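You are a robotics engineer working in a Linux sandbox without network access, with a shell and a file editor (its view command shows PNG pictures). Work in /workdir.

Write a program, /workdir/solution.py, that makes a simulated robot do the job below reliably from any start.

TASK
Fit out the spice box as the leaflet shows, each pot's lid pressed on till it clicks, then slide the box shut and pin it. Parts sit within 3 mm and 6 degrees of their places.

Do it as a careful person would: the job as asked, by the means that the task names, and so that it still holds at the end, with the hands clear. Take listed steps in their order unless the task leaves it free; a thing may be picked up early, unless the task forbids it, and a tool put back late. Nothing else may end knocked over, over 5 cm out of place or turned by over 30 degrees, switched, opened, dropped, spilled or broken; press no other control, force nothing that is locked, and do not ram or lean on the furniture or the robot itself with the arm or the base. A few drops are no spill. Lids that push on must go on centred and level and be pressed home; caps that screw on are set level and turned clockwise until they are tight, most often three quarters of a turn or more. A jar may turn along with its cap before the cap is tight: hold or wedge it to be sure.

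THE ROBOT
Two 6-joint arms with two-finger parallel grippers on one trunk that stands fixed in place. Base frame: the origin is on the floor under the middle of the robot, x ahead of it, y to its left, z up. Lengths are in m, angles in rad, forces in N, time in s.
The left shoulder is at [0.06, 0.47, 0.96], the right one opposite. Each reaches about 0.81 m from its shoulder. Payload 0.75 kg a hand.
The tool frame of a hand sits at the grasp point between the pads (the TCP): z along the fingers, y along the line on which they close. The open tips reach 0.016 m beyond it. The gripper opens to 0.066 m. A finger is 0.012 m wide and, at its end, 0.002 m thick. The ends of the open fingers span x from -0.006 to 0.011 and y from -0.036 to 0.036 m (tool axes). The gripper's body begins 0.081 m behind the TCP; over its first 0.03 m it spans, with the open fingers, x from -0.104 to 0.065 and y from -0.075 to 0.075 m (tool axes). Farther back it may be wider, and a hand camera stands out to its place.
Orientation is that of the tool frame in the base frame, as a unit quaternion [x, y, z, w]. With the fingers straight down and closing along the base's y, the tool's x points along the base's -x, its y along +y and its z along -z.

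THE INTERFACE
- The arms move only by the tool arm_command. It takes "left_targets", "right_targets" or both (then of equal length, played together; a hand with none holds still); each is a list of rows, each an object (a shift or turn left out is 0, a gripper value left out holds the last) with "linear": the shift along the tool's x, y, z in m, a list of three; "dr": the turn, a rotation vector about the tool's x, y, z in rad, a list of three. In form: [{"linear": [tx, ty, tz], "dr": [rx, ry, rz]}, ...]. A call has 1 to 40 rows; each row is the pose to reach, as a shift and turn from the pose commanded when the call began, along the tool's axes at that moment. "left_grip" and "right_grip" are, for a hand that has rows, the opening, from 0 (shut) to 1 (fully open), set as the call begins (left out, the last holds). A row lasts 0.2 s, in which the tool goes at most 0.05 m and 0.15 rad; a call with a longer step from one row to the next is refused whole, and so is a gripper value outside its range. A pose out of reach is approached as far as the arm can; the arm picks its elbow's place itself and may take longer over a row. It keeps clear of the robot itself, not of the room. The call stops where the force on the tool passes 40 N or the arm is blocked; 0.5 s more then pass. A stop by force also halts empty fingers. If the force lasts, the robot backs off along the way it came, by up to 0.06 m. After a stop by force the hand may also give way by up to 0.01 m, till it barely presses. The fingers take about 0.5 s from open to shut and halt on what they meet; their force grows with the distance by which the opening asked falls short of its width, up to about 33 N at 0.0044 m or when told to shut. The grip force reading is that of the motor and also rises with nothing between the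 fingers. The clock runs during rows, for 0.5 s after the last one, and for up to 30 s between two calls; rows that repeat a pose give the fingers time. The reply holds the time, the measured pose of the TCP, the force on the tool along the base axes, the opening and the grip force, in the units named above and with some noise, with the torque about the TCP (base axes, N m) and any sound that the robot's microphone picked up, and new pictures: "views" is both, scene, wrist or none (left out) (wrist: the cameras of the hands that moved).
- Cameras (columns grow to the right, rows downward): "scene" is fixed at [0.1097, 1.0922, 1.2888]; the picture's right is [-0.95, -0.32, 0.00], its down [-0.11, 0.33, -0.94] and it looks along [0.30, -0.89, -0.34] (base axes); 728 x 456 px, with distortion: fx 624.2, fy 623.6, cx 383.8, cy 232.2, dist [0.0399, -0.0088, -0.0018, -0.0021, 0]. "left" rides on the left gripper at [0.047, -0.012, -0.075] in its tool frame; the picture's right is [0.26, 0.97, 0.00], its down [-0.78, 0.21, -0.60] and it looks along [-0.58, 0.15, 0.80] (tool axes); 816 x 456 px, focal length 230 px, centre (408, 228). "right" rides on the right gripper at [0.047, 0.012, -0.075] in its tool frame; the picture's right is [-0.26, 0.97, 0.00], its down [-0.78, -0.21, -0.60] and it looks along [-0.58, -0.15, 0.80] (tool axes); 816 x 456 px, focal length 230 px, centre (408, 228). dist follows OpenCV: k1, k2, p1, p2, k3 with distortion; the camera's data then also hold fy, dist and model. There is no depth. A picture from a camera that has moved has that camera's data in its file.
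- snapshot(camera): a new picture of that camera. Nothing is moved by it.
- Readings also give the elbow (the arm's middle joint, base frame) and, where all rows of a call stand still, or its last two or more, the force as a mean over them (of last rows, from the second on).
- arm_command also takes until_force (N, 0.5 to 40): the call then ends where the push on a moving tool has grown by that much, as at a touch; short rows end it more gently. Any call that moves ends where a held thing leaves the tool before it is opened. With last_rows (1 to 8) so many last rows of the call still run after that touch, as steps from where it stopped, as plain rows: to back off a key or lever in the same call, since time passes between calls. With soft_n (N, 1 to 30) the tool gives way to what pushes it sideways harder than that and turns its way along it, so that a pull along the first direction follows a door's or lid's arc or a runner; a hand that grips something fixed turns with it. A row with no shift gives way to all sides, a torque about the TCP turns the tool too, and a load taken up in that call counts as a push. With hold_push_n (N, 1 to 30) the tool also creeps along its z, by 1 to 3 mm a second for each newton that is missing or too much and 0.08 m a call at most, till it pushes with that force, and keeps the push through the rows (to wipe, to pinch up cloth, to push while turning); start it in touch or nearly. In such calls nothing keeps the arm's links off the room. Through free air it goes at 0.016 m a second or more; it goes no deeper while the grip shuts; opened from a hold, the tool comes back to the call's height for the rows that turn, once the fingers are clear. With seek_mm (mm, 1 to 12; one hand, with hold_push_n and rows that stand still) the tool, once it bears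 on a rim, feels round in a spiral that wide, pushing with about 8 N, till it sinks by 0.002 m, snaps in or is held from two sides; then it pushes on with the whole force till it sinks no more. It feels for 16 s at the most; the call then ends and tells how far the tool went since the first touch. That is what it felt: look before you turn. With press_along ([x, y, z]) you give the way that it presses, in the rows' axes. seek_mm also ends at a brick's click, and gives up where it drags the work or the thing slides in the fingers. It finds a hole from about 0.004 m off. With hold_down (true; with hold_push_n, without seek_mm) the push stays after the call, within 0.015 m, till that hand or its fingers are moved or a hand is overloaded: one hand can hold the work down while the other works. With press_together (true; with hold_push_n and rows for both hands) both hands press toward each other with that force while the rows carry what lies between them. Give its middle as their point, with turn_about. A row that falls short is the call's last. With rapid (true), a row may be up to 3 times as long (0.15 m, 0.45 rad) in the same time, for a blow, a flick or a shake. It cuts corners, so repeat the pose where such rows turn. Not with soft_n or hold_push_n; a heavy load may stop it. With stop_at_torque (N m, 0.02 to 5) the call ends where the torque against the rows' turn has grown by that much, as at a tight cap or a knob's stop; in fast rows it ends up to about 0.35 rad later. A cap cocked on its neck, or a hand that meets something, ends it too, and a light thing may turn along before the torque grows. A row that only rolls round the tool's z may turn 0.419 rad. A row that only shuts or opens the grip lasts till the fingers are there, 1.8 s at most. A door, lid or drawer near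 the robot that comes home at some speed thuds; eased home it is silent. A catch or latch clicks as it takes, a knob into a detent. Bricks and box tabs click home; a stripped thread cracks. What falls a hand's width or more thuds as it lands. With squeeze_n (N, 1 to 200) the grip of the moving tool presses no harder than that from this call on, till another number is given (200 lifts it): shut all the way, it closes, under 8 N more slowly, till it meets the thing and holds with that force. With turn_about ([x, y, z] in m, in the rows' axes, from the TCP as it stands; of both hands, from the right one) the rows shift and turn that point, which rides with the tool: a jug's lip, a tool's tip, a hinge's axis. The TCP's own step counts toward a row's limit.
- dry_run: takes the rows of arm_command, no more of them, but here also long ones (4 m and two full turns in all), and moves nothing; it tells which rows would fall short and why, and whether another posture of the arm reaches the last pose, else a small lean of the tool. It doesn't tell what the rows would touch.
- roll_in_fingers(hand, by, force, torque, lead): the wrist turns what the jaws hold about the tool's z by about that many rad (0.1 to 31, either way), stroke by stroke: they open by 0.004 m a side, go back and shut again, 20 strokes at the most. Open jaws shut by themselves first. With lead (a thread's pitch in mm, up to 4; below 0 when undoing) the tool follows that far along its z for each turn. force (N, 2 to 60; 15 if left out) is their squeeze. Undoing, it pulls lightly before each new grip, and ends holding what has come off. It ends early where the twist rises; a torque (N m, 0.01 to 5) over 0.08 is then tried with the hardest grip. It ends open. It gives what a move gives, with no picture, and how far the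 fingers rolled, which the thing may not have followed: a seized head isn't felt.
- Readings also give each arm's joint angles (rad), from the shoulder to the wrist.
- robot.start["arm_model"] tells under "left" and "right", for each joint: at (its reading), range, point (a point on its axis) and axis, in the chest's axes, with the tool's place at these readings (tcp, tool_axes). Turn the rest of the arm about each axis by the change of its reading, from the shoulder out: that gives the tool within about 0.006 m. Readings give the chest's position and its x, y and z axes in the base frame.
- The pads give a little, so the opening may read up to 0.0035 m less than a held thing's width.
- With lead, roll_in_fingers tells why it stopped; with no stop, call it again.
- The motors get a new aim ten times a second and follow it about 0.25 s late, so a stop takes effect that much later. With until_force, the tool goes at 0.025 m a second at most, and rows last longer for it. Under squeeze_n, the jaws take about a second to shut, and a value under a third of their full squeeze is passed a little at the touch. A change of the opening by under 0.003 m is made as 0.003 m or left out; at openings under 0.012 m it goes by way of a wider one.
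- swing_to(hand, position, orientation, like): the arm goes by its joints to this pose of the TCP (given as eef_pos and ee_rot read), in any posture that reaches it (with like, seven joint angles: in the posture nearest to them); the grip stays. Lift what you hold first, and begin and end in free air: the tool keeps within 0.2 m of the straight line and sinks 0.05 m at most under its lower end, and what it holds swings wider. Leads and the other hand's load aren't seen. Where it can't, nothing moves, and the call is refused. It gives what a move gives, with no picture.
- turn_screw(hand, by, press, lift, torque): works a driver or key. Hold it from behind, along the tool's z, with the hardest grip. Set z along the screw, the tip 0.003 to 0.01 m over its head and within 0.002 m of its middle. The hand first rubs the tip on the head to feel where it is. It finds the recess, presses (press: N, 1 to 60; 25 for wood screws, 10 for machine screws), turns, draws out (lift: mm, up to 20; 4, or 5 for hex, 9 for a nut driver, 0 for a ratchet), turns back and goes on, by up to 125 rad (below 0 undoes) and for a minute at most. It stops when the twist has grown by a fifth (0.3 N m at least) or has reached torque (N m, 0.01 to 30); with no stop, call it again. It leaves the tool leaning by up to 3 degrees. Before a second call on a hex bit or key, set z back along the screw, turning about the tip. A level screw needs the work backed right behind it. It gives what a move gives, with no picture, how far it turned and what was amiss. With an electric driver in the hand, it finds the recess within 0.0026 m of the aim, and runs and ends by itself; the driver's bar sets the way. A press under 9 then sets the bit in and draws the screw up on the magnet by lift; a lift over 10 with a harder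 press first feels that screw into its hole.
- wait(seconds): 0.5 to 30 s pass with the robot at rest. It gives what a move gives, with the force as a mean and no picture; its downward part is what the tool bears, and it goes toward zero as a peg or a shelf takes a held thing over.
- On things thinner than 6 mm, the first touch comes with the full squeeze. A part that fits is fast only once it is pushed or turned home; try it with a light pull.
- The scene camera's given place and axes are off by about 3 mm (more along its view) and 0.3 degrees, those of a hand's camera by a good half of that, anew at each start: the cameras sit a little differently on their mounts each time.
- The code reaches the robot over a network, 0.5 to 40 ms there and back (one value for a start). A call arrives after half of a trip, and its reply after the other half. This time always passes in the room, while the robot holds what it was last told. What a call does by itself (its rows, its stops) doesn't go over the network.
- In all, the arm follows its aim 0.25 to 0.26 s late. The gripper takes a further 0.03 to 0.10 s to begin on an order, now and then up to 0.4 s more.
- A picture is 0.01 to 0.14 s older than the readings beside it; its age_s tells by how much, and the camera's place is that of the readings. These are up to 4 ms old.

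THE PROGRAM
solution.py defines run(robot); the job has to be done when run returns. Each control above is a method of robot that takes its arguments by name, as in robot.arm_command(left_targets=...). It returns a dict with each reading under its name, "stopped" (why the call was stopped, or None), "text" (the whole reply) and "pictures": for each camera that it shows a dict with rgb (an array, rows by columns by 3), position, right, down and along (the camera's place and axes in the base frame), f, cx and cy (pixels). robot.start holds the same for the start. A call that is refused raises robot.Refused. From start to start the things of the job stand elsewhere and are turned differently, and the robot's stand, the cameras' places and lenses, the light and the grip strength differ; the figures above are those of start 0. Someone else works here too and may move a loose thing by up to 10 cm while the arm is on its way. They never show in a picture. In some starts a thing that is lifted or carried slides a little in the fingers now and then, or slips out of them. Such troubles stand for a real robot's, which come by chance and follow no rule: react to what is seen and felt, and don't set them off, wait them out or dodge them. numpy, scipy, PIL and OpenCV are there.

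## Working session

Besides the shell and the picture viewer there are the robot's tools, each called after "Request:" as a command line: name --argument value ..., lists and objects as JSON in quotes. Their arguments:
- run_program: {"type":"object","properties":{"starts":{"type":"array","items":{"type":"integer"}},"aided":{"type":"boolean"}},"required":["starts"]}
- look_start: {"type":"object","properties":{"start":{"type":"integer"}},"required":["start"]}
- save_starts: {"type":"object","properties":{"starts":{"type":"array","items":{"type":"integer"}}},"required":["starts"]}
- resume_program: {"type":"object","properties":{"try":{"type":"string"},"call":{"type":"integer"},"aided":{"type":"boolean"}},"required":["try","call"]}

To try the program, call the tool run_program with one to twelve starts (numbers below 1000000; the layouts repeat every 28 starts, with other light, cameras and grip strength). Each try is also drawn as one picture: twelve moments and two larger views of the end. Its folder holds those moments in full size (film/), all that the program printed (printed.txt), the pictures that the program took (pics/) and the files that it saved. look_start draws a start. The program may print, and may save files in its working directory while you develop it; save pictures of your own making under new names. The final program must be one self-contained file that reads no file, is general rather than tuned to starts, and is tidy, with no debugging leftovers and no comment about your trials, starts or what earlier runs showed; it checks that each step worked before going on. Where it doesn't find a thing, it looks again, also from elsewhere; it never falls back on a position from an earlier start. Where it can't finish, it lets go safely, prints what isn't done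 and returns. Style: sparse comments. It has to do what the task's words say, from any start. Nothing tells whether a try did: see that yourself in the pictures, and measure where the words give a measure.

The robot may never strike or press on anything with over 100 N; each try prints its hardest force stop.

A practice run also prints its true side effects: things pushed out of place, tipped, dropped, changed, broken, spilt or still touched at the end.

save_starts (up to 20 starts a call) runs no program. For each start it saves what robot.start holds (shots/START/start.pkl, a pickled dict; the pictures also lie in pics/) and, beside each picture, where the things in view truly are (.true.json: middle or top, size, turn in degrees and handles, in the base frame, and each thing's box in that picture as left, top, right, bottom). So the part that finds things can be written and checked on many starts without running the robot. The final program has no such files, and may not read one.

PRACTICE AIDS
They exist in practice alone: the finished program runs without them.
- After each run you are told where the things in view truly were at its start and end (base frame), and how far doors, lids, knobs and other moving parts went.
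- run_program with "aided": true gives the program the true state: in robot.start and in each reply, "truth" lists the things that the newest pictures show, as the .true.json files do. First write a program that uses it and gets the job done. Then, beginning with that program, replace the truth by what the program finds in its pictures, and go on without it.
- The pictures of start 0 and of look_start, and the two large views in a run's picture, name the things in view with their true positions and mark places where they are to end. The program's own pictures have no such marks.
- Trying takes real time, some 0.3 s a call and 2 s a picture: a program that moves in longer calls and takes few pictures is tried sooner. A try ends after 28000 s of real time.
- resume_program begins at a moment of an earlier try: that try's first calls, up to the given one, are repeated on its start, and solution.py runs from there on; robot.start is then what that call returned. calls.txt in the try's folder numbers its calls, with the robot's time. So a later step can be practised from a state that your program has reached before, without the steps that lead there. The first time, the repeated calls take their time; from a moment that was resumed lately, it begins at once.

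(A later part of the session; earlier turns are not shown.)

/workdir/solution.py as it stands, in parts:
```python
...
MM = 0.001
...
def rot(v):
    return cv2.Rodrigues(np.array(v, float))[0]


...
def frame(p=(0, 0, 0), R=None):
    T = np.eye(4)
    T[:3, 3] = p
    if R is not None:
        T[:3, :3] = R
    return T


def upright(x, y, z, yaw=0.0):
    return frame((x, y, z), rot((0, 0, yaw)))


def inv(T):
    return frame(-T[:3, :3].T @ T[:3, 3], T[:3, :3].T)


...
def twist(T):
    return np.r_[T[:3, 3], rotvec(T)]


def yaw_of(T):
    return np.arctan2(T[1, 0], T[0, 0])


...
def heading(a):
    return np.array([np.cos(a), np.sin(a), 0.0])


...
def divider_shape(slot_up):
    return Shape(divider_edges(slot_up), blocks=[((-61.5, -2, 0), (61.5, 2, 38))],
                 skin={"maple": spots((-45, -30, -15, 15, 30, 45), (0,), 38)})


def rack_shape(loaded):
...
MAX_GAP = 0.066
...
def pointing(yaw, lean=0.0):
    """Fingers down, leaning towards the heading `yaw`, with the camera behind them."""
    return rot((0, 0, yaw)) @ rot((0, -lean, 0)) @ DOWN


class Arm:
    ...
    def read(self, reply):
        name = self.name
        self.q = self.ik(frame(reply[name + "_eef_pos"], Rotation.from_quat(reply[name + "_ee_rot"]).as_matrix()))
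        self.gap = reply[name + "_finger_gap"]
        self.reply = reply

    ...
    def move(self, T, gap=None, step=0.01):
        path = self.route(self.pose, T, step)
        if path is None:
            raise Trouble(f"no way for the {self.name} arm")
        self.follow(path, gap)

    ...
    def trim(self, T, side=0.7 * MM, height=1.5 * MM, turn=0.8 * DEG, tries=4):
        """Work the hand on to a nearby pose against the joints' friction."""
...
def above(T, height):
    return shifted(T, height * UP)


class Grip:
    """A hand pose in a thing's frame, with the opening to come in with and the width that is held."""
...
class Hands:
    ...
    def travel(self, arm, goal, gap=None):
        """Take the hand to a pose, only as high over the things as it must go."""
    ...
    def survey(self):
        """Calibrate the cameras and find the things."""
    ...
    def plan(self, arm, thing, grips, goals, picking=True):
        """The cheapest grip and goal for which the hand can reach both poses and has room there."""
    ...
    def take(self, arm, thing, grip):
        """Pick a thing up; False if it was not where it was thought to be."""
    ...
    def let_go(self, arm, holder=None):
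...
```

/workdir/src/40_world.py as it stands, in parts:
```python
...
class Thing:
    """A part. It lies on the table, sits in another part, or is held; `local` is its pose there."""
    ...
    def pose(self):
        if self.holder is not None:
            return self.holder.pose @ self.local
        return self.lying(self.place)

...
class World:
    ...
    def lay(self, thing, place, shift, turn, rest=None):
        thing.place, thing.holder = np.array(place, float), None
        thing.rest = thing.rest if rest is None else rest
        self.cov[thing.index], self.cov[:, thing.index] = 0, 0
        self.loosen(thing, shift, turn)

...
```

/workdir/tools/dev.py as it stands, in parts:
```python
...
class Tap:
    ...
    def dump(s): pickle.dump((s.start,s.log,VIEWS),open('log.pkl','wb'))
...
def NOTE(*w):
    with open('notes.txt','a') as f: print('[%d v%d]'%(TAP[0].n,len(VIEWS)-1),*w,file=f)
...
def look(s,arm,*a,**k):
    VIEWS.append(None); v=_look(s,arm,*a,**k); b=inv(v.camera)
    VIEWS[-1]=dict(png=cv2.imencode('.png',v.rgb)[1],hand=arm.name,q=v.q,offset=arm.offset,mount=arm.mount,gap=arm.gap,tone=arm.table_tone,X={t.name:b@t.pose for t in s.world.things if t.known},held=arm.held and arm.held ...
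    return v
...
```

```bash
cd /workdir && cat src/40_world.py; cat tools/dev.py tools/show.py tools/build.py
```

```text
# ---------------------------------------------------------------- what is where

STAND_HALF, STAND_SLOPE, STAND_SIZE = 0.21, 0.51, (0.2, 0.27)


def spread(*sigmas):
    return np.diag(np.square(sigmas))


class Thing:
    """A part. It lies on the table, sits in another part, or is held; `local` is its pose there."""

    def __init__(self, name, shape, rests=(np.eye(4),), turns=0, sides=1, least=0.55):
        self.name, self.shape, self.rests, self.turns, self.sides = name, shape, rests, turns, sides
        self.rest = rests[0]
        self.place = self.holder = self.local = self.index = None
        self.trust, self.least = 0, least

    @property
    def known(self):
        return self.holder is not None or self.place is not None

    @property
    def pose(self):
        if self.holder is not None:
            return self.holder.pose @ self.local
        return self.lying(self.place)

    def lying(self, place):
        return upright(place[0], place[1], TABLE, place[2]) @ self.rest

    def put_in(self, holder, local):
        self.holder, self.local, self.place = holder, local, None


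class World:
    """A Kalman filter over the arms' joint errors and the places of the things on the table."""

    def __init__(self, arms, things):
        self.arms, self.things = arms, things
        self.stand, self.near_edge = upright(0.6, -0.1, TABLE), 0.4
        for k, arm in enumerate(arms):
            arm.index, arm.seen_at = slice(6 * k, 6 * k + 6), arm.q
        for k, thing in enumerate(things):
            thing.index = slice(12 + 3 * k, 15 + 3 * k)
        self.cov = np.zeros((12 + 3 * len(things),) * 2)
        for arm in arms:
            self.doubt(arm, 0.006, 0.055)

    def doubt(self, arm, shift, turn):
        undo = np.linalg.inv(arm.jacobian(arm.q))
        self.cov[arm.index, arm.index] += undo @ spread(*[shift] * 3, *[turn] * 3) @ undo.T + shift ** 2 * np.eye(6)

    def loosen(self, thing, shift, turn):
        self.cov[thing.index, thing.index] += spread(shift, shift, turn if thing.turns else 0)

    def lay(self, thing, place, shift, turn, rest=None):
        thing.place, thing.holder = np.array(place, float), None
        thing.rest = thing.rest if rest is None else rest
        self.cov[thing.index], self.cov[:, thing.index] = 0, 0
        self.loosen(thing, shift, turn)

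    def occluders(self, view, but):
        back = inv(view.camera)
        return [(t.shape, back @ t.pose) for t in self.things if t.known and t is not but]

    def relative(self, view, thing):
        """The thing's pose in the camera frame, and its derivative by the filter's state."""
        T, arm = thing.pose, view.arm
        J = arm.jacobian(view.q + arm.offset)
        G = np.zeros((6, len(self.cov)))
        G[:, arm.index] = -J
        G[:3, arm.index] -= np.cross(J[3:].T, T[:3, 3] - arm.fk(view.q + arm.offset)[:3, 3]).T
        G[:2, thing.index] = np.c_[np.eye(2), np.cross(UP, T[:3, 3] - thing.place)[:2]]
        G[5, thing.index.stop - 1] = 1
        return inv(view.camera) @ T, np.vstack([T[:3, :3].T @ G[:3], T[:3, :3].T @ G[3:]])

    def misfit(self, X, shape):
        """Covariance of the errors in one picture that don't average out."""
        middle = apply(X, shape.middle)
        far, size = np.linalg.norm(middle), np.linalg.norm(shape.high - shape.low)
        ray, pixel = X[:3, :3].T @ unit(middle), far / FOCAL
        C = spread(*[0.2 * MM + 0.3 * pixel] * 3, *[0.002 + 0.8 * pixel / size] * 3)
        C[:3, :3] += np.outer(ray, ray) * (far * (0.003 + 0.9 * pixel / size)) ** 2
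        return C

    def absorb(self, view, thing, match):
        soften = np.linalg.inv(np.eye(6) + match.info @ self.misfit(match.X, thing.shape))
        info, gone = soften @ match.info, 0
        for _ in range(3):
            X, G = self.relative(view, thing)
            gain = self.cov @ G.T @ np.linalg.inv(np.eye(6) + info @ G @ self.cov @ G.T)
            total = gain @ (soften @ match.pull + info @ (np.dot(G, gone + np.zeros(len(self.cov))) - twist(inv(match.X) @ X)))
            for arm in self.arms:
                arm.offset = arm.offset + (total - gone)[arm.index]
            for other in self.things:
                if other.place is not None:
                    other.place = other.place + (total - gone)[other.index]
            gone = total
        self.cov = self.cov - gain @ info @ G @ self.cov
        self.cov = (self.cov + self.cov.T) / 2

    def in_view(self, view, thing):
        """The share of the thing's edges that this picture should show."""
        X = inv(view.camera) @ thing.pose
        if np.linalg.norm(X[:3, 3]) > 0.5:
            return 0.0
        P = thing.shape.points[~thing.shape.hides(thing.shape.points, inv(X)[:3, 3])]
        return view.visible(X, P, self.occluders(view, thing)).mean()

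    def convincing(self, view, thing, match, least=0.5):
        return match.quality > least and view.likeness(thing.shape, match.X, self.occluders(view, thing)) > 0.5

    def track(self, view, thing):
        """Look for a thing at the place where it should be."""
        X, G = self.relative(view, thing)
        prior = G @ self.cov @ G.T
        if np.sqrt(np.trace(prior[:2, :2])) > 0.035 * np.linalg.norm(X[:3, 3]) + 0.003:
            return self.search(view, thing)
        match = view.fit(thing.shape, X, prior + self.misfit(X, thing.shape), self.occluders(view, thing))
        if match.seen > 0.3 and (match.quality > 0.7 or self.convincing(view, thing, match)):
            self.absorb(view, thing, match)
            return True
        return False

    def candidates(self, view, thing, rest):
        """Places on the table at which the picture has roughly the thing's colours and edges."""
        shape, back = thing.shape, inv(view.camera)
        colour, skin = next(iter(shape.skin.items()))
        size, skin = np.linalg.norm(shape.high - shape.low), apply(rest, skin)
        cell = 0.006 if size > 0.1 else 0.0025
        grid = np.stack(np.meshgrid(np.arange(0.26, 0.86, cell), np.arange(-0.66, 0.6, cell),
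                                    TABLE + skin[:, 2].mean()), -1)[:, :, 0]
        C = apply(back, grid)
        heat = lookup(view.colour(colour), project(C)) * view.shows(C) * (np.linalg.norm(C, axis=2) < 0.5)
        heat[heat > 0.1] *= view.visible(back, grid[heat > 0.1], self.occluders(view, thing), -4 * MM)
        heat = cv2.GaussianBlur(np.float32(heat * (heat > 0.1)), (0, 0), 0.7 * np.sqrt(skin.var(0).sum()) / cell)
        tops = np.argwhere((heat == cv2.dilate(heat, np.ones((7, 7)))) & (heat > 0.025))
        steps = 7 if thing.turns else 13
        offsets = np.array(spots(*[np.arange(-steps, steps + 1) * cell] * 2, 0))
        yaws = np.arange(thing.turns or 1) * 2 * np.pi / (thing.turns or 1)
        found = []
        for top in sorted(map(tuple, tops), key=lambda top: -heat[top])[:5]:
            for yaw in yaws:
                middle = grid[top] - rot((0, 0, yaw)) @ skin.mean(0)
                X = back @ upright(*middle, yaw) @ rest
                shifts = (offsets @ back[:3, :3].T)[:, None]
                P, T = shape.edges(inv(X)[:3, 3])
                keep = np.flatnonzero(~shape.hides(P, inv(X)[:3, 3]))[::1 + len(P) // 130]
                normal = image_motion(X[:3, :3], apply(X, P[keep]), T[keep] @ X[:3, :3].T)[0]
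                bins = np.rint(np.arctan2(normal[:, 1], normal[:, 0]) * 8 / np.pi).astype(int) % 8
                C = apply(X, P[keep]) + shifts
                ok = view.shows(C)
                edges = lookup(view.contrast(), project(C))[:, np.arange(len(keep)), bins]
                score = (edges * ok).sum(1) / (ok.sum(1) + 0.3 * len(keep))
                for name, P in shape.skin.items():
                    C = apply(X, P) + shifts
                    score *= np.minimum(0.25 + lookup(view.colour(name), project(C)).mean(1) * 1.5, 1)
                k = score.argmax()
                found.append((score[k], np.r_[(middle + offsets[k])[:2], yaw]))
        best = []
        for score, place in sorted(found, key=lambda entry: -entry[0]):
            if score > 0.15 and all(np.hypot(*(place - other)[:2]) > size / 3 or abs(wrap((place - other)[2])) > 0.6 for other in best):
                best.append(place)
        return best[:6]

    def attempt(self, view, thing, rest, place):
        """Fit the thing at a place; None unless it is convincing."""
        before = thing.place, thing.rest, thing.holder, self.cov.copy()
        self.lay(thing, place, 0.03, 0.09, rest)
        X, G = self.relative(view, thing)
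        prior, ray = G @ self.cov @ G.T, X[:3, :3].T @ unit(apply(X, thing.shape.middle))
        bearing = (np.eye(3) - np.outer(ray, ray)) @ np.c_[np.eye(3), np.cross(thing.shape.middle, np.eye(3))]
        prior -= prior @ bearing.T @ np.linalg.solve(bearing @ prior @ bearing.T + 0.004 ** 2 * np.eye(3), bearing @ prior)
        match = view.fit(thing.shape, X, prior + self.misfit(X, thing.shape), self.occluders(view, thing))
        if hasattr(self, "spy"): self.spy(view, thing, match)
        good = match.seen > 0.6 and self.convincing(view, thing, match, thing.least) and not self.crowded(thing)
        good = good and self.halo(view, thing, match) < 0.3
        thing.place, thing.rest, thing.holder, self.cov = before
        base = view.camera @ match.X @ inv(rest)
        return (match, rest, np.r_[base[:2, 3], yaw_of(base)]) if good else None

    def search(self, view, thing):
        """Look for a thing anywhere in the picture."""
        found = [self.attempt(view, thing, rest, place) for rest in thing.rests for place in self.candidates(view, thing, rest)]
        found = sorted(filter(None, found), key=lambda entry: -entry[0].quality)
        if not found:
            return False
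        match, rest, place = found[0]
        for k in range(1, thing.sides):
            other = self.attempt(view, thing, rest, found[0][2] + (0, 0, 2 * np.pi * k / thing.sides))
            if other and other[0].quality > match.quality:
                match, rest, place = other
        if thing.place is None or rest is not thing.rest or not self.expected(view, thing, match):
            self.lay(thing, place, 0.03, 0.5, rest)
        self.absorb(view, thing, match)
        return True

    def expected(self, view, thing, match):
        X, G = self.relative(view, thing)
        d = twist(inv(X) @ match.X)
        n = 6 if thing.turns else 3
        return d[:n] @ np.linalg.solve((G @ self.cov @ G.T + 4 * self.misfit(X, thing.shape))[:n, :n], d[:n]) < 20

    def halo(self, view, thing, match):
        """How much of the thing's colour lies just outside its outline."""
        def hull(shape, X):
            return cv2.convexHull(np.int32(np.clip(project(apply(X, shape.points)), -2000, 2000)))

        ring = np.zeros(view.free.shape, np.uint8)
        cv2.polylines(ring, [hull(thing.shape, match.X)], True, 1, 13)
        for shape, X in [(thing.shape, match.X), *self.occluders(view, thing)]:
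            if apply(X, shape.points)[:, 2].min() > 0.01:
                cv2.polylines(ring, [hull(shape, X)], True, 0, 5)
                cv2.fillConvexPoly(ring, hull(shape, X), 0)
        ring &= view.free
        return (view.colour(next(iter(thing.shape.skin))) * ring).sum() / (ring.sum() + 1)

    def crowded(self, thing):
        """Whether a larger thing lies at this thing's place."""
        for other in self.things:
            if other.place is not None and other is not thing and other.shape.radius >= thing.shape.radius:
                P = apply(inv(other.pose), apply(thing.pose, thing.shape.middle))
                if (np.abs(P - other.shape.middle) < (other.shape.high - other.shape.low) / 2)[:2].all():
                    return True
        return False

    def line_score(self, views, P, along):
        """How clearly the pictures show edges through each set of points P (sets, points, 3)."""
        total = count = 0
        for view in views:
            back = inv(view.camera)
            C = apply(back, P)
            ok = view.shows(C) & (np.linalg.norm(C, axis=-1) < 0.5)
            d = project(C + 0.001 * along @ back[:3, :3].T) - project(C)
            bins = np.rint(np.arctan2(d[..., 0], -d[..., 1]) * 8 / np.pi).astype(int) % 8
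            total = total + (np.take_along_axis(lookup(view.contrast(), project(C)), bins[..., None], -1)[..., 0] * ok).sum(1)
            count = count + ok.sum(1)
        return total / (count + 0.3 * P.shape[1])

    def find_furniture(self, views):
        """The table's near edge, and the foot of the leaflet's stand."""
        nearest = min(apply(t.pose, t.shape.points)[:, 0].min() for t in self.things if t.known)
        xs, ys = np.arange(0.2, nearest - 0.004, 0.002), np.arange(-0.45, 0.3, 0.012)
        P = np.array([[(x + slant * y, y, TABLE) for y in ys] for x in xs for slant in np.linspace(-0.02, 0.02, 7)])
        score = self.line_score(views, P, np.array([0.0, 1, 0]))
        self.near_edge = xs[score.argmax() // 7] if score.max() > 0.35 else nearest
        slope = np.array([STAND_SLOPE, 0, 1])
        sheet = np.array(spots((0,), np.linspace(-0.19, 0.19, 12), 0) + [h * slope + (0, y, 0) for h in np.arange(0.01, 0.09, 0.015) for y in (-STAND_HALF, STAND_HALF)])
        along = np.array([(0, 1, 0)] * 12 + [unit(slope)] * 12)
        shifts = np.array(spots(np.arange(0.56, 0.8, 0.004), np.arange(-0.3, 0.1, 0.005), TABLE))
        best = 0
        for yaw in np.arange(-12, 13, 1.5) * DEG:
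            R = rot((0, 0, yaw))
            score = self.line_score(views, sheet @ R.T + shifts[:, None], along @ R.T)
            if score.max() > best:
                best, self.stand = score.max(), upright(*shifts[score.argmax()], yaw)
        return best

    def clearance(self, P, ignore=(), sideways=1.0):
        """How near the points come to the stand or to any thing."""
        x, y, z = apply(inv(self.stand), P).T
        gap = np.max([0.89 * (STAND_SLOPE * z - x), np.abs(y) - STAND_HALF, x - STAND_SIZE[0], z - STAND_SIZE[1]], 0).min() - 0.008
        low, high = P.min(0), P.max(0)
        for thing in self.things:
            if thing.known and thing not in ignore:
                T = thing.pose
                if np.linalg.norm(T[:3, 3] - np.clip(T[:3, 3], low, high)) < thing.shape.radius + 0.08:
                    gap = min(gap, thing.shape.distance(apply(inv(T), P), sideways))
        return gap

    def observe(self, view, seek=()):
        """Update from one picture; returns the things that it showed."""
        arm = view.arm
        moved = np.linalg.norm(view.q - arm.seen_at)
        self.cov[arm.index, arm.index] += np.eye(6) * (0.0008 ** 2 + 0.002 ** 2 * moved)
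        arm.seen_at, seen = view.q, []
        for thing in self.things:
            share = self.in_view(view, thing) if thing.place is not None else 0
            if share > 0.35 and not self.crowded(thing) and self.track(view, thing):
                thing.trust = min(thing.trust + 1, 3)
            elif thing.holder is not None:
                continue
            elif (share > 0.8 or thing in seek and not thing.known) and self.search(view, thing):
                thing.trust = 1
            else:
                thing.trust -= int(share > 0.8 or thing.place is not None and self.crowded(thing))
                if thing.trust <= 0:
                    thing.place = None
                continue
            seen.append(thing)
        return seen


COLOUR_CELLS = {"red": (-1, 1), "yellow": (1, 1), "green": (-1, -1), "blue": (1, -1)}


def make_things():
    lying = frame((-0.0225, 0, 0.007), rot((0, np.pi / 2, 0)))
    things = [Thing("box", box_shape(), turns=36, sides=4, least=0.76), Thing("rack", rack_shape(True), turns=36, least=0.7),
              Thing("sliding lid", cover_shape(), turns=36)]
    things += [Thing(f"{colour} pot", pot_shape(colour)) for colour in COLOUR_CELLS]
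    things += [Thing(f"{colour} pot lid", lid_shape(colour)) for colour in COLOUR_CELLS]
    things += [Thing("pin", pin_shape(), [lying], turns=24, sides=2)]
    return things + [Thing(f"{name} divider", divider_shape(name == "lower"), turns=36) for name in ("lower", "upper")]
import pickle, traceback, time
np.set_printoptions(suppress=True,linewidth=170,precision=1)
class Tap:
    def __init__(s,robot): s.r=robot; s.start=robot.start; s.Refused=robot.Refused; s.log=[]; s.tag=''; s.n=0
    def __getattr__(s,k):
        def f(**kw):
            rep=getattr(s.r,k)(**kw); s.n+=1; s.log.append((s.tag,{a:b for a,b in rep.items() if a!='pictures'},{'call':k}))
            odd=[l for l in rep['text'].split('\n') if not l.startswith(('clock','left','right','chest')) and l.strip()]
            if odd or rep['stopped']: NOTE('   >>',rep['stopped'],odd)
            return rep
        return f
    def dump(s): pickle.dump((s.start,s.log,VIEWS),open('log.pkl','wb'))
VIEWS=[]; TAP=[]
def NOTE(*w):
    with open('notes.txt','a') as f: print('[%d v%d]'%(TAP[0].n,len(VIEWS)-1),*w,file=f)
Hands.note=lambda s,*w:NOTE(*w)
_look=Hands.look
def look(s,arm,*a,**k):
    VIEWS.append(None); v=_look(s,arm,*a,**k); b=inv(v.camera)
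    VIEWS[-1]=dict(png=cv2.imencode('.png',v.rgb)[1],hand=arm.name,q=v.q,offset=arm.offset,mount=arm.mount,gap=arm.gap,tone=arm.table_tone,X={t.name:b@t.pose for t in s.world.things if t.known},held=arm.held and arm.held.name,seen=[t.name for t in v.seen],n=TAP[0].n,truth=arm.reply.get('truth'))
    return v
Hands.look=look
def tapped(fn):
    def run(robot):
        r=Tap(robot); TAP[:]=[r]; t0=time.time()
        try: fn(r)
        except Exception: NOTE(traceback.format_exc()); print(traceback.format_exc()[-400:])
        finally: NOTE('real %.0f s'%(time.time()-t0)); r.dump()
    return run
exec(open('/workdir/tools/lib.py').read())
def devviews(run):
    st,L,VS=rlog(run); th={t.name:t for t in make_things()}; out=[]
    for d in VS:
        if d is None: out.append(None); continue
        a=Arm(Fake(st),d['hand']); a.q,a.offset,a.mount,a.gap,a.table_tone=d['q'],d['offset'],d['mount'],d['gap'],d['tone']
        v=View(a,cv2.imdecode(d['png'],1)); v.d=d; out.append(v)
    return st,L,out,th
if __name__=='__main__':
    st,L,V,th=devviews(sys.argv[1]); ims=[]; plain='-p' in sys.argv; full='-f' in sys.argv
    for k in [int(a) for a in sys.argv[2:] if a[0]!='-' or a[1].isdigit()]:
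        v=V[k]; it=[] if plain else [(th[n].shape,X) for n,X in v.d['X'].items()]
        im=draw(v,it,1,.7,mask=False) if full else draw(v,it,2,.7,crop=((408,150),820,600),mask=False)
        cv2.putText(im,'v%d'%k,(5,20),0,.7,(255,255,255),2); ims.append(im)
    save('a',grid(ims,2))
import sys,glob
s=''.join(open(f).read().rstrip('\n')+'\n\n\n' for f in sorted(glob.glob('/workdir/src/*.py'))).rstrip('\n')+'\n'
for f in sys.argv[1:]: s+='\n\n'+open(f).read()
open('/workdir/solution.py','w').write(s); compile(s,'solution.py','exec'); print(len(s.split('\n')),'lines')
```

```bash
cd /workdir && export OMP_NUM_THREADS=1 OPENBLAS_NUM_THREADS=1 && cat tools/lib.py tools/common.py && python3 tools/show.py 009_start30 25 27 31 32 -f
```

```text
import sys,glob,time
sys.path.insert(0,'/workdir/tools')
for f in sorted(glob.glob('/workdir/src/*.py')): exec(compile(open(f).read(),f,'exec'))
from common import *
np.set_printoptions(suppress=True,linewidth=170,precision=2)
class Fake:
    def __init__(s,st): s.start=st
def draw(view,items,s=2,gam=.8,crop=None,mask=True):
    """items: (shape,X[,others])"""
    im=cv2.resize(((view.rgb/255.)**gam*255).astype('u1'),None,fx=s,fy=s,interpolation=cv2.INTER_CUBIC)
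    if mask:
        m=cv2.resize(view.free,None,fx=s,fy=s,interpolation=cv2.INTER_NEAREST); cv2.drawContours(im,cv2.findContours(m,cv2.RETR_LIST,cv2.CHAIN_APPROX_NONE)[0],-1,(255,0,255),1)
    for it in items:
        sh,X=it[:2]; P,T=sh.edges(inv(X)[:3,3]); ok=view.visible(X,P,[(sh,X)]+[o[:2] for o in items if o is not it])
        for q in project(apply(X,P[ok])): cv2.circle(im,tuple(np.round(((q+.5)*s-.5)*16).astype(int)),12,(0,255,255),-1,cv2.LINE_AA,4)
    if crop is not None:
        c,w,h=crop; x=int(np.clip(c[0]*s-w/2,0,im.shape[1]-w)); y=int(np.clip(c[1]*s-h/2,0,im.shape[0]-h)); im=im[y:y+h,x:x+w]
    return im
def cov(*s): return np.diag(np.array(s,float)**2)
def shapefit(views,maker,par,free,iters=8):
    """views: [view,X]"""
    par=dict(par); m=len(free)
    for it in range(iters):
        sh=maker(**par); H=np.eye(m+6*len(views)); H[m:,m:]*=1e3; g=np.zeros(len(H)); rs=[]
        alt=[maker(**{**par,k:par[k]+1e-4}) for k in free]
        for j,(v,X,*oth) in enumerate(views):
            eye=inv(X)[:3,3]; P,T=sh.edges(eye); ok=v.visible(X,P,[(sh,X)]+oth); C=apply(X,P[ok])
            n,J3=image_motion(X[:3,:3],C,T[ok]@X[:3,:3].T); off,w=v.peaks(project(C),n,3)
            e=w*np.exp(-.5*(off/(1.5 if it<iters/2 else .7))**2); k=e.argmax(1); r=np.arange(len(k)); ww=e[r,k]; o=off[r,k]
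            J=np.zeros((len(k),len(H))); J[:,m+6*j:m+6*j+6]=np.c_[J3,np.cross(P[ok],J3)]
            for i,a in enumerate(alt):
                P2,_=a.edges(eye)
                if len(P2)==len(P): J[:,i]=((P2-P)[ok]*J3).sum(1)/1e-4
            H+=J.T@(ww[:,None]*J); g+=J.T@(ww*o); rs.append(ww.mean())
        d=np.linalg.solve(H,g)
        for i,k in enumerate(free): par[k]+=d[i]
        for j,v in enumerate(views): v[1]=v[1]@nudge(d[m+6*j:m+6*j+6])
    print({k:round(float(v),2) for k,v in par.items()},np.round(rs,2))
    return par
def truth_of(T):
    out={}
    for t in T:
        n=t['name']
        n={'spice box':'box','locking pin':'pin'}.get(n,n).replace('spice pot','pot')
        if 'rack' in n: n='rack'
        if 'sliding' in n: n='sliding lid'
        out[n]=t
    return out
def drawworld(w,v,s=1,**k):
    b=inv(v.camera); return draw(v,[(t.shape,b@t.pose) for t in w.things if t.known],s,**k)
def survey_data(run):
    st,L=rlog(run); A={h:Arm(Fake(st),h) for h in('left','right')}; T=list(st['truth'])
    S=[(list(r['pictures'])[0],r) for tag,r,c in L if tag=='survey']
    for h,r in S: T+=r['truth']
    for h,a in A.items(): calibrate_camera(a,[(st['pictures'][h]['rgb'],.0661)])
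    return st,A,S,truth_of(T[::-1]),T
def truth_world(A,tr,T,i):
    w=World(list(A.values()),make_things()); th={t.name:t for t in w.things}
    for t in w.things:
        if t.name in tr and t.name!='rack':
            c=tr[t.name]; w.lay(t,(*c['centre'][:2],(c['yaw']+(-90 if t.name=='pin' else 0))*DEG),.003 if t.name=='pin' else .0005,.008)
    xs=sorted({tuple(t['centre'][:2]) for t in T if 'divider' in t['name']})
    w.lay(th['rack'],(*np.mean(xs,0),0),.0005,.002)
    th['lower divider'].put_in(th['rack'],upright(-.02,0,.006,np.pi/2)); th['upper divider'].put_in(th['rack'],upright(.02,0,.006,np.pi/2))
    return w,th
RUNS=sorted(d.split('/')[-1] for d in glob.glob('/workdir/runs/00[78]_*'))
import pickle, json, numpy as np, cv2
def load(i):
    s=pickle.load(open(f'/workdir/shots/{i}/start.pkl','rb'))
    th={}
    for c in ['scene','left','right']:
        seen={}
        for t in json.load(open(f'/workdir/shots/{i}/pics/000_{c}.true.json'))['things']:
            n=t['name']
            if n=='slotted divider': n+=' %.3f %.3f'%tuple(t['centre'][:2])
            th[n]=t
    return s,th
def save(name,im,scale=1):
    if scale!=1: im=cv2.resize(im,None,fx=scale,fy=scale,interpolation=cv2.INTER_CUBIC)
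    cv2.imwrite('/workdir/v/'+name+'.png',im[...,::-1])
def rlog(d):
    import glob
    d=sorted(glob.glob('/workdir/runs/%s*'%d))[0]
    return pickle.load(open(d+'/log.pkl','rb'))
def grid(ims,n):
    h=max(i.shape[0] for i in ims); w=max(i.shape[1] for i in ims)
    ims=[cv2.copyMakeBorder(np.ascontiguousarray(i),0,h-i.shape[0],0,w-i.shape[1],0) for i in ims]
    while len(ims)%n: ims.append(np.zeros_like(ims[0]))
    return np.vstack([np.hstack(ims[j:j+n]) for j in range(0,len(ims),n)])
def scat(x,y,title='',c=None,xl=None,yl=None,W=280,H=240,line=False):
    x=np.array(x,float); y=np.array(y,float); I=np.full((H,W,3),255,'u1')
    xl=xl or (x.min()-1e-6,x.max()+1e-6); yl=yl or (y.min()-1e-6,y.max()+1e-6)
    X=lambda v:int(25+(v-xl[0])/(xl[1]-xl[0])*(W-35)); Y=lambda v:int(H-18-(v-yl[0])/(yl[1]-yl[0])*(H-35))
    for lim,hor in((xl,0),(yl,1)):
        s=10**np.floor(np.log10((lim[1]-lim[0])/3)); s*=5 if (lim[1]-lim[0])/s>15 else 2 if (lim[1]-lim[0])/s>7 else 1
        for v in np.arange(np.ceil(lim[0]/s),lim[1]/s+1e-9)*s:
            g=(120,)*3 if abs(v)<1e-12 else (220,)*3
            if hor: cv2.line(I,(25,Y(v)),(W,Y(v)),g); cv2.putText(I,'%g'%v,(0,Y(v)+3),0,.33,(0,0,0))
            else: cv2.line(I,(X(v),12),(X(v),H-15),g); cv2.putText(I,'%g'%v,(X(v)-8,H-4),0,.33,(0,0,0))
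    pal=[(200,0,0),(0,0,220),(0,150,0),(230,140,0),(150,0,180),(0,170,170),(90,90,90),(255,80,160)]
    for k,(a,b) in enumerate(zip(x,y)):
        cv2.circle(I,(X(a),Y(b)),2,pal[0 if c is None else int(c[k])%8],-1)
        if line and k and (c is None or c[k]==c[k-1]): cv2.line(I,(X(x[k-1]),Y(y[k-1])),(X(a),Y(b)),pal[0 if c is None else int(c[k])%8])
    cv2.putText(I,title,(30,10),0,.4,(0,0,0)); return I
```

View /workdir/v/a.png

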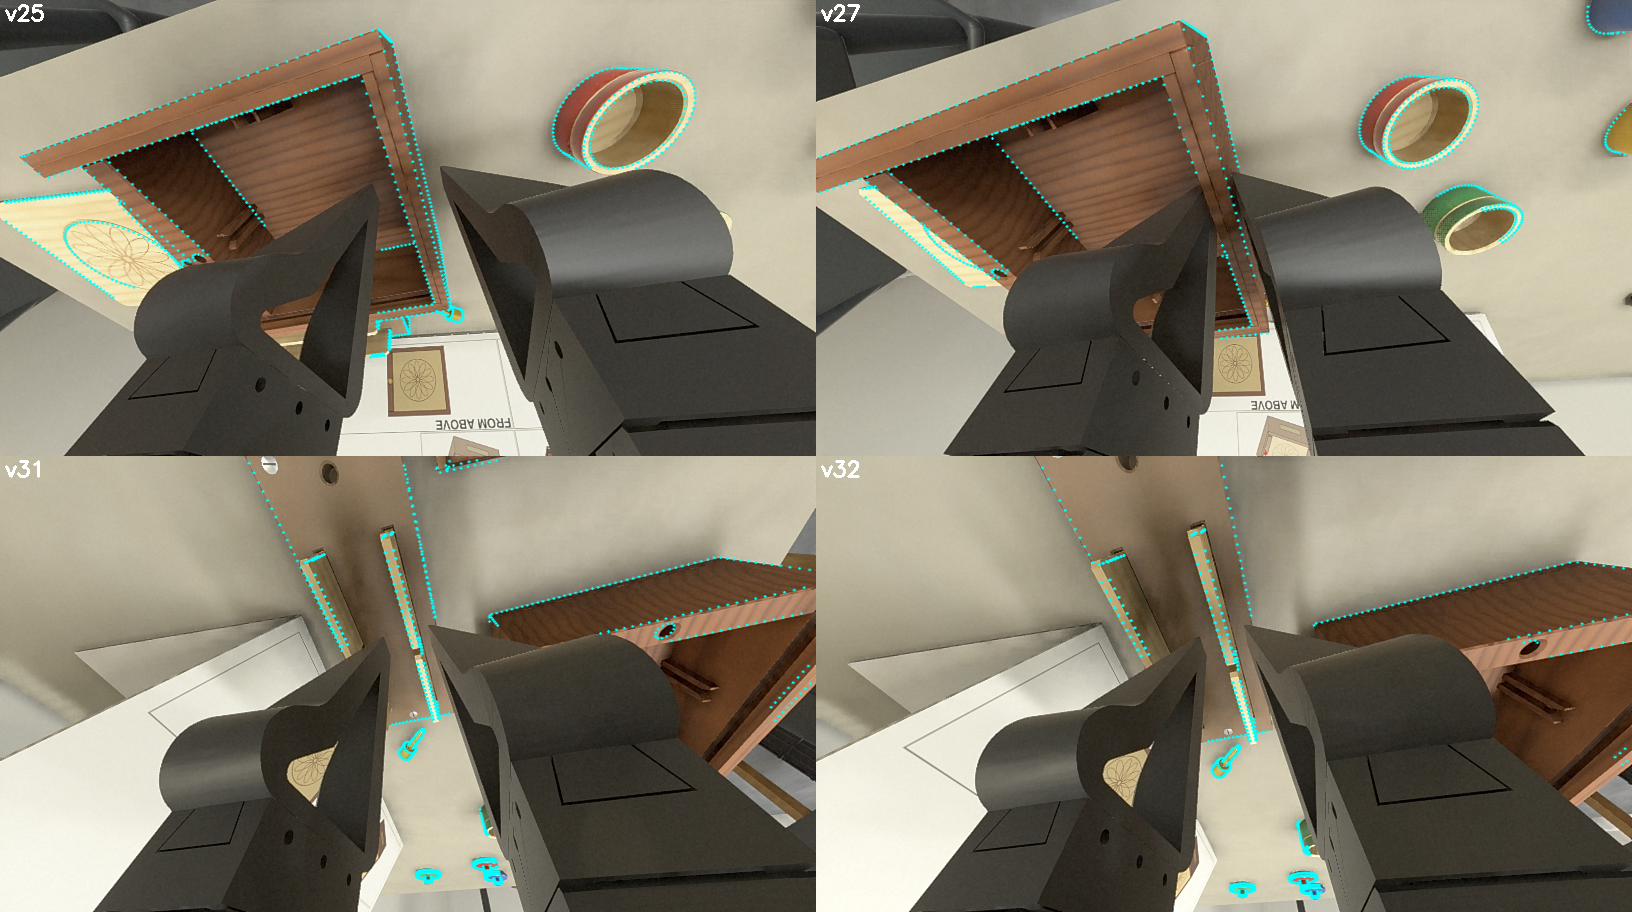

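```bash
cd /workdir && ls runs/009_start30 && head -8 runs/009_start30/calls.txt | cut -c1-220 && tail -3 runs/009_start30/calls.txt | cut -c1-220
```

```text
calls.txt
film
film.png
log.pkl
notes.txt
pics
printed.txt
solution.py
1 0.8 s swing_to
2 6.9 s arm_command
3 7.6 s swing_to
4 10.7 s arm_command
5 12.2 s arm_command
6 14.0 s arm_command
7 15.7 s arm_command
8 17.5 s arm_command
86 172.5 s arm_command
87 174.3 s arm_command
88 175.0 s arm_command
```

```bash
cd /workdir && python3 - <<'E'
import re
p='src/40_world.py'; s=open(p).read()
s=s.replace("(other.shape.high - other.shape.low) / 2)[:2].all():","(other.shape.high - other.shape.low) / 2).all():")
s=s.replace('''return things + [Thing(f"{name} divider", divider_shape(name == "lower"), turns=36) for name in ("lower", "upper")]''','''racked = frame((0, 0, 0.006))
    return things + [Thing(f"{name} divider", divider_shape(name == "lower"), [racked], turns=36) for name in ("lower", "upper")]''')
open(p,'w').write(s)
p='tools/dev.py'; s=open(p).read()
s+='''
RESUME=None
def CHECK(H,name):
    ref=lambda o:('@',o.name) if isinstance(o,(Thing,Arm)) else ('G',dict(o.__dict__)) if isinstance(o,Grip) else o
    pack=lambda o,skip:{k:ref(v) for k,v in o.__dict__.items() if k not in skip}
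    S=dict(start={k:v for k,v in H.robot.start.items() if k in('arm_model','chest position') or k.startswith(('left','right'))},n=TAP[0].n,
      things={t.name:pack(t,('shape','rests','least','turns','sides')) for t in H.world.things},arms={a.name:pack(a,('robot','reply')) for a in H.arms},
      world=pack(H.world,('arms','things')),job=pack(H,('robot','left','right','arms','world','things')))
    pickle.dump(S,open('ck_%s.pkl'%name,'wb')); NOTE('CHECK',name)
def BEGIN(robot,cls):
    if RESUME is None: return cls(robot)
    import base64
    S=pickle.loads(base64.b64decode(RESUME)); robot.start=S['start']; robot.n=S['n']; H=cls(robot); N={**H.things,'left':H.left,'right':H.right}
    def val(v):
        if isinstance(v,tuple) and len(v)==2 and isinstance(v[0],str):
            if v[0]=='@': return N[v[1]]
            if v[0]=='G': g=Grip.__new__(Grip); g.__dict__.update(v[1]); return g
        return v
    for o,d in [(N[k],d) for k,d in {**S['things'],**S['arms']}.items()]+[(H.world,S['world']),(H,S['job'])]:
        for k,v in d.items(): setattr(o,k,val(v))
    H.things['rack'].shape=rack_shape(False)
    return H
'''
open(p,'w').write(s)
open('tools/build.py','w').write('''import sys,glob,base64,pickle
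s=''.join(open(f).read().rstrip('\\n')+'\\n\\n\\n' for f in sorted(glob.glob('/workdir/src/*.py'))).rstrip('\\n')+'\\n'
for f in sys.argv[1:]:
    if f.endswith('.pkl'):
        f=glob.glob(f)[0]; b=open(f,'rb').read(); s+='\\nRESUME=%r\\n'%base64.b64encode(b); print('resume',f.split('/')[-2],'call',pickle.loads(b)['n'])
    else: s+='\\n\\n'+open(f).read()
open('/workdir/solution.py','w').write(s); compile(s,'solution.py','exec'); print(len(s.split('\\n')),'lines')
''')
E
cat > exp.py <<'E'
def box_grips():
    return [Grip(rot((0,0,k*np.pi/2))@(along,66.5,0)+(-2.5*(k%2)*0,0,50) if k!=1 else (-69,along,50),k*np.pi/2+flip,lean,30,9,abs(along)*.01) for k in (0,1,2) for along in (-18,18) for flip in (0,np.pi) for lean in (0,.2,.4)]
def divider_grips():
    return [Grip((x,0,29),flip,lean,20,4,abs(x)*.01,release=12) for x in (-32,-20,20,32) for flip in (0,np.pi) for lean in (0,.15,.3,.45)]
YAWS=np.arange(24)*np.pi/12
def wall_grips():
    return [Grip((*(23*heading(a))[:2],28),a+s*np.pi/2,lean,16,4,release=9,tight=.5) for a in YAWS for s in (-1,1) for lean in (0,.15,.3,.45)]
def knob_grips():
    return [Grip((0,0,16.8),a,lean,30,14,release=20,tight=1.5) for a in YAWS for lean in (0,.15,.3,.45)]
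def rel(T,S): return twist(inv(S)@T)*1000
@tapped
def run(robot):
    H=BEGIN(robot,Hands); T=H.things; w=H.world; R=H.right; rack=T['rack']; box=T['box']
    if not RESUME:
        H.survey(); rack.shape=rack_shape(False)
        for nm,x in (('lower',-.02),('upper',.02)):
            S=rack.pose@upright(x,0,0,np.pi/2); w.lay(T[nm+' divider'],(*S[:2,3],yaw_of(S)),.002,.01); T[nm+' divider'].trust=3
        CHECK(H,'survey')
    for nm,yaw in (('lower divider',0),('upper divider',np.pi/2)):
        d=T[nm]; seats=[upright(-.0025,0,.0063,yaw+f) for f in (0,np.pi)]
        for _ in range(3):
            c,g,goal=H.plan(R,d,divider_grips(),[(box.pose@s,0) for s in seats]); NOTE('plan',c,twist(g.tool)*1000)
            seat=inv(box.pose)@goal
            if H.take(R,d,g): break
        R.move(above(R.pose,.03)); H.look(R)
        H.travel(R,above(box.pose@seat,.085)@inv(d.local))
        for h in (.07,.045,.03,.015,0,-.003):
            v=H.look(R); NOTE('rel',rel(d.pose,box.pose@seat),box in v.seen,R.reply['right_force'])
            G=above(box.pose@seat,h)@inv(d.local); R.move(G,step=.007)
            if h>.04: R.trim(G,height=3*MM)
        H.look(R); NOTE('rel',rel(d.pose,box.pose@seat))
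        H.let_go(R,box); H.look(R); CHECK(H,nm[:5])
    H.travel(R,frame((.44,-.22,.9),pointing(0))); H.look(R,gap=MAX_GAP)
E
python3 tools/build.py tools/dev.py exp.py
```

```text
1213 lines
```

Request:
run_program --starts '[30]' --aided true

```text
start 30: the program ran to its end; ended at 216 s after 112 calls; force stops 0; side effects: none; picture: runs/010_start30/film.png
truly, at the start (base frame, m): spice box middle [0.458, -0.243, 0.774], turned -88.0 degrees; slotted divider middle [0.585, -0.3, 0.765], turned -90.0 degrees; slotted divider middle [0.625, -0.3, 0.765], turned -90.0 degrees; red spice pot middle [0.447, -0.059, 0.756], turned 107.0 degrees; yellow spice pot middle [0.481, 0.109, 0.756], turned -74.0 degrees; green spice pot middle [0.537, 0.002, 0.756], turned 176.0 degrees; blue spice pot middle [0.4, 0.053, 0.756], turned 136.0 degrees; sliding lid middle [0.481, -0.443, 0.749], turned 84.0 degrees; locking pin middle [0.619, -0.178, 0.747], turned 140.0 degrees; red pot lid middle [0.57, 0.222, 0.751], turned 155.0 degrees; yellow pot lid middle [0.429, 0.264, 0.751], turned -41.0 degrees; green pot lid middle [0.699, 0.26, 0.751], turned -56.0 degrees; blue pot lid middle [0.553, 0.309, 0.751], turned 88.0 degrees
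truly, at the end (base frame, m): spice box middle [0.459, -0.243, 0.774], turned -88.0 degrees; slotted divider middle [0.459, -0.241, 0.765], turned -88.0 degrees; slotted divider middle [0.46, -0.241, 0.765], turned 2.0 degrees; red spice pot middle [0.447, -0.059, 0.756], turned 107.0 degrees; yellow spice pot middle [0.481, 0.109, 0.756], turned -74.0 degrees; green spice pot middle [0.537, 0.002, 0.756], turned 176.0 degrees; blue spice pot middle [0.4, 0.053, 0.756], turned 136.0 degrees; sliding lid middle [0.481, -0.443, 0.749], turned 84.0 degrees; locking pin middle [0.619, -0.178, 0.747], turned 140.0 degrees; red pot lid middle [0.57, 0.222, 0.751], turned 155.0 degrees; yellow pot lid middle [0.429, 0.264, 0.751], turned -41.0 degrees; green pot lid middle [0.699, 0.26, 0.751], turned -56.0 degrees; blue pot lid middle [0.553, 0.309, 0.751], turned 88.0 degrees; leaflet middle [0.778, -0.13, 0.873], turned -96.0 degrees
```

```bash
cd /workdir && export OMP_NUM_THREADS=1 OPENBLAS_NUM_THREADS=1 && cat runs/010_start30/notes.txt; python3 tools/show.py 010_start30 26 28 31 33 41 -1 -f
```

```text
[46 v23] CHECK survey
[46 v23] plan 0.8179911975172967 [ -17.     0.    42.     0.  3141.6    0. ]
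[49 v24] take lower divider ['rack', 'pin', 'lower divider'] [-1.3 -0.7  0.   0.   0.   0.3]
[53 v25] take lower divider ['pin', 'lower divider'] [-1.  -0.6  0.   0.   0.   0.5]
[54 v25] err [-0.1 -0.3 -0.7 -2.1  1.1  0. ]
[55 v25] gap 0.0028 [ 0.1 -0.2 -0.4 -0.7 -0.4 -0. ]
[57 v26] feel lower divider q 0.83 seen 0.36 [  0.7  -0.1  -0.4  -1.8 -13.1  -0.6]
[59 v27] feel lower divider q 0.81 seen 0.36 [-0.1  0.  -0.3  1.4  8.4  2.2]
[59 v27] rel [-2.5 -0.2 84.7 -2.1  7.1 -1.7] True [10.1, 5.7, -1.6]
[63 v28] feel lower divider q 0.83 seen 0.36 [ 0.   0.  -0.1 -1.4  3.3  0.8]
[63 v28] rel [ 0.2  0.7 68.6  0.1  0.7  5.5] True [-1.5, -1.5, 2.2]
[65 v29] feel lower divider q 0.92 seen 0.36 [ 0.1  0.  -0.3  0.5 -7.3 -0.1]
[65 v29] rel [-0.3  0.8 44.6 -3.6 -5.5  6.3] True [1.2, 0.9, 4.0]
[67 v30] feel lower divider q 0.86 seen 0.36 [ 0.1  0.  -0.3  1.4 -4.3  2.4]
[67 v30] rel [ 0.2 -0.  29.4  0.4 -6.1  1.4] True [-3.3, -1.0, 1.9]
[69 v31] feel lower divider q 0.91 seen 0.36 [-0.1  0.  -0.5 -0.8 -7.  -0.7]
[69 v31] rel [-0.4  0.3 14.9 -1.7 -4.  -0.4] True [2.1, -0.3, 3.0]
[71 v32] feel lower divider q 0.94 seen 0.36 [ 0.7  0.  -0.2 -3.   7.6 -2.2]
[71 v32] rel [-1.   0.1  1.3  4.5  7.1  1.6] True [-5.3, -3.5, 7.3]
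[73 v33] feel lower divider q 0.92 seen 0.36 [ 0.2  0.  -0.2 -4.1 -0.5  1.4]
[73 v33] rel [-0.7 -0.1  1.3  6.   3.8 -1.1]
[76 v34] CHECK lower
[76 v34] plan 1.3642534871839553 [ -23.     0.    42.  3141.6   -0.     0. ]
[79 v35] take upper divider ['box', 'rack', 'upper divider'] [-0.4  0.8  0.   0.   0.  -1. ]
[82 v36] take upper divider ['rack', 'upper divider'] [-0.5  1.   0.   0.   0.  -1.5]
[87 v36] err [ 1.1  1.1  2.6  6.  -1.9 -1.5]
[88 v36] gap 0.0028 [ 1.1  1.2  1.3  7.3 -3.4 -1.7]
[90 v37] feel upper divider q 0.98 seen 0.41 [-0.4  0.2 -0.1 -1.1  2.9 -0.9]
[92 v38] feel upper divider q 0.97 seen 0.41 [-0.   0.  -0.3  3.9  6.3  1.8]
[92 v38] rel [ 0.1 -1.  86.2  2.9 -7.   2.5] True [11.5, 4.6, -1.5]
[96 v39] feel upper divider q 0.97 seen 0.41 [-0.1  0.1 -0.1  0.9  6.  -0.2]
[96 v39] rel [ 0.8  0.3 68.5  2.5 -8.6  2.2] True [2.1, 1.3, 1.9]
[99 v40] feel upper divider q 0.96 seen 0.44 [  0.   -0.1  -0.2   0.6 -23.9   2.9]
[99 v40] rel [-1.1 -0.5 44.1 -2.3 23.8 -2.6] True [1.2, 1.3, 5.7]
[101 v41] feel upper divider q 0.96 seen 0.45 [ 0.3 -0.  -0.3 -1.4 -6.6 -0.7]
[101 v41] rel [-0.8 -0.1 29.6 -2.5  9.  -0.2] False [-6.1, -1.4, 0.9]
[103 v42] feel upper divider q 0.92 seen 0.44 [ 0.3  0.1 -0.3  1.3 -3.6 -0.3]
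[103 v42] rel [-0.7 -0.1 15.4  0.8  6.1 -0.9] False [-9.2, -4.9, 2.3]
[105 v43] feel upper divider q 0.98 seen 0.42 [  0.    0.1  -0.2 116.    3.8  -4.8]
[105 v43] rel [ -1.9   3.6   3.  114.9   5.    3.9] False [-4.9, -1.4, 5.8]
[107 v44] feel upper divider q 0.93 seen 0.47 [ -0.1   0.6  -0.  -10.3  13.7   5.3]
[107 v44] rel [-1.7  0.5  2.9 -8.9 -7.3 -0.3]
[110 v45] CHECK upper
[112 v46] real 160 s
```

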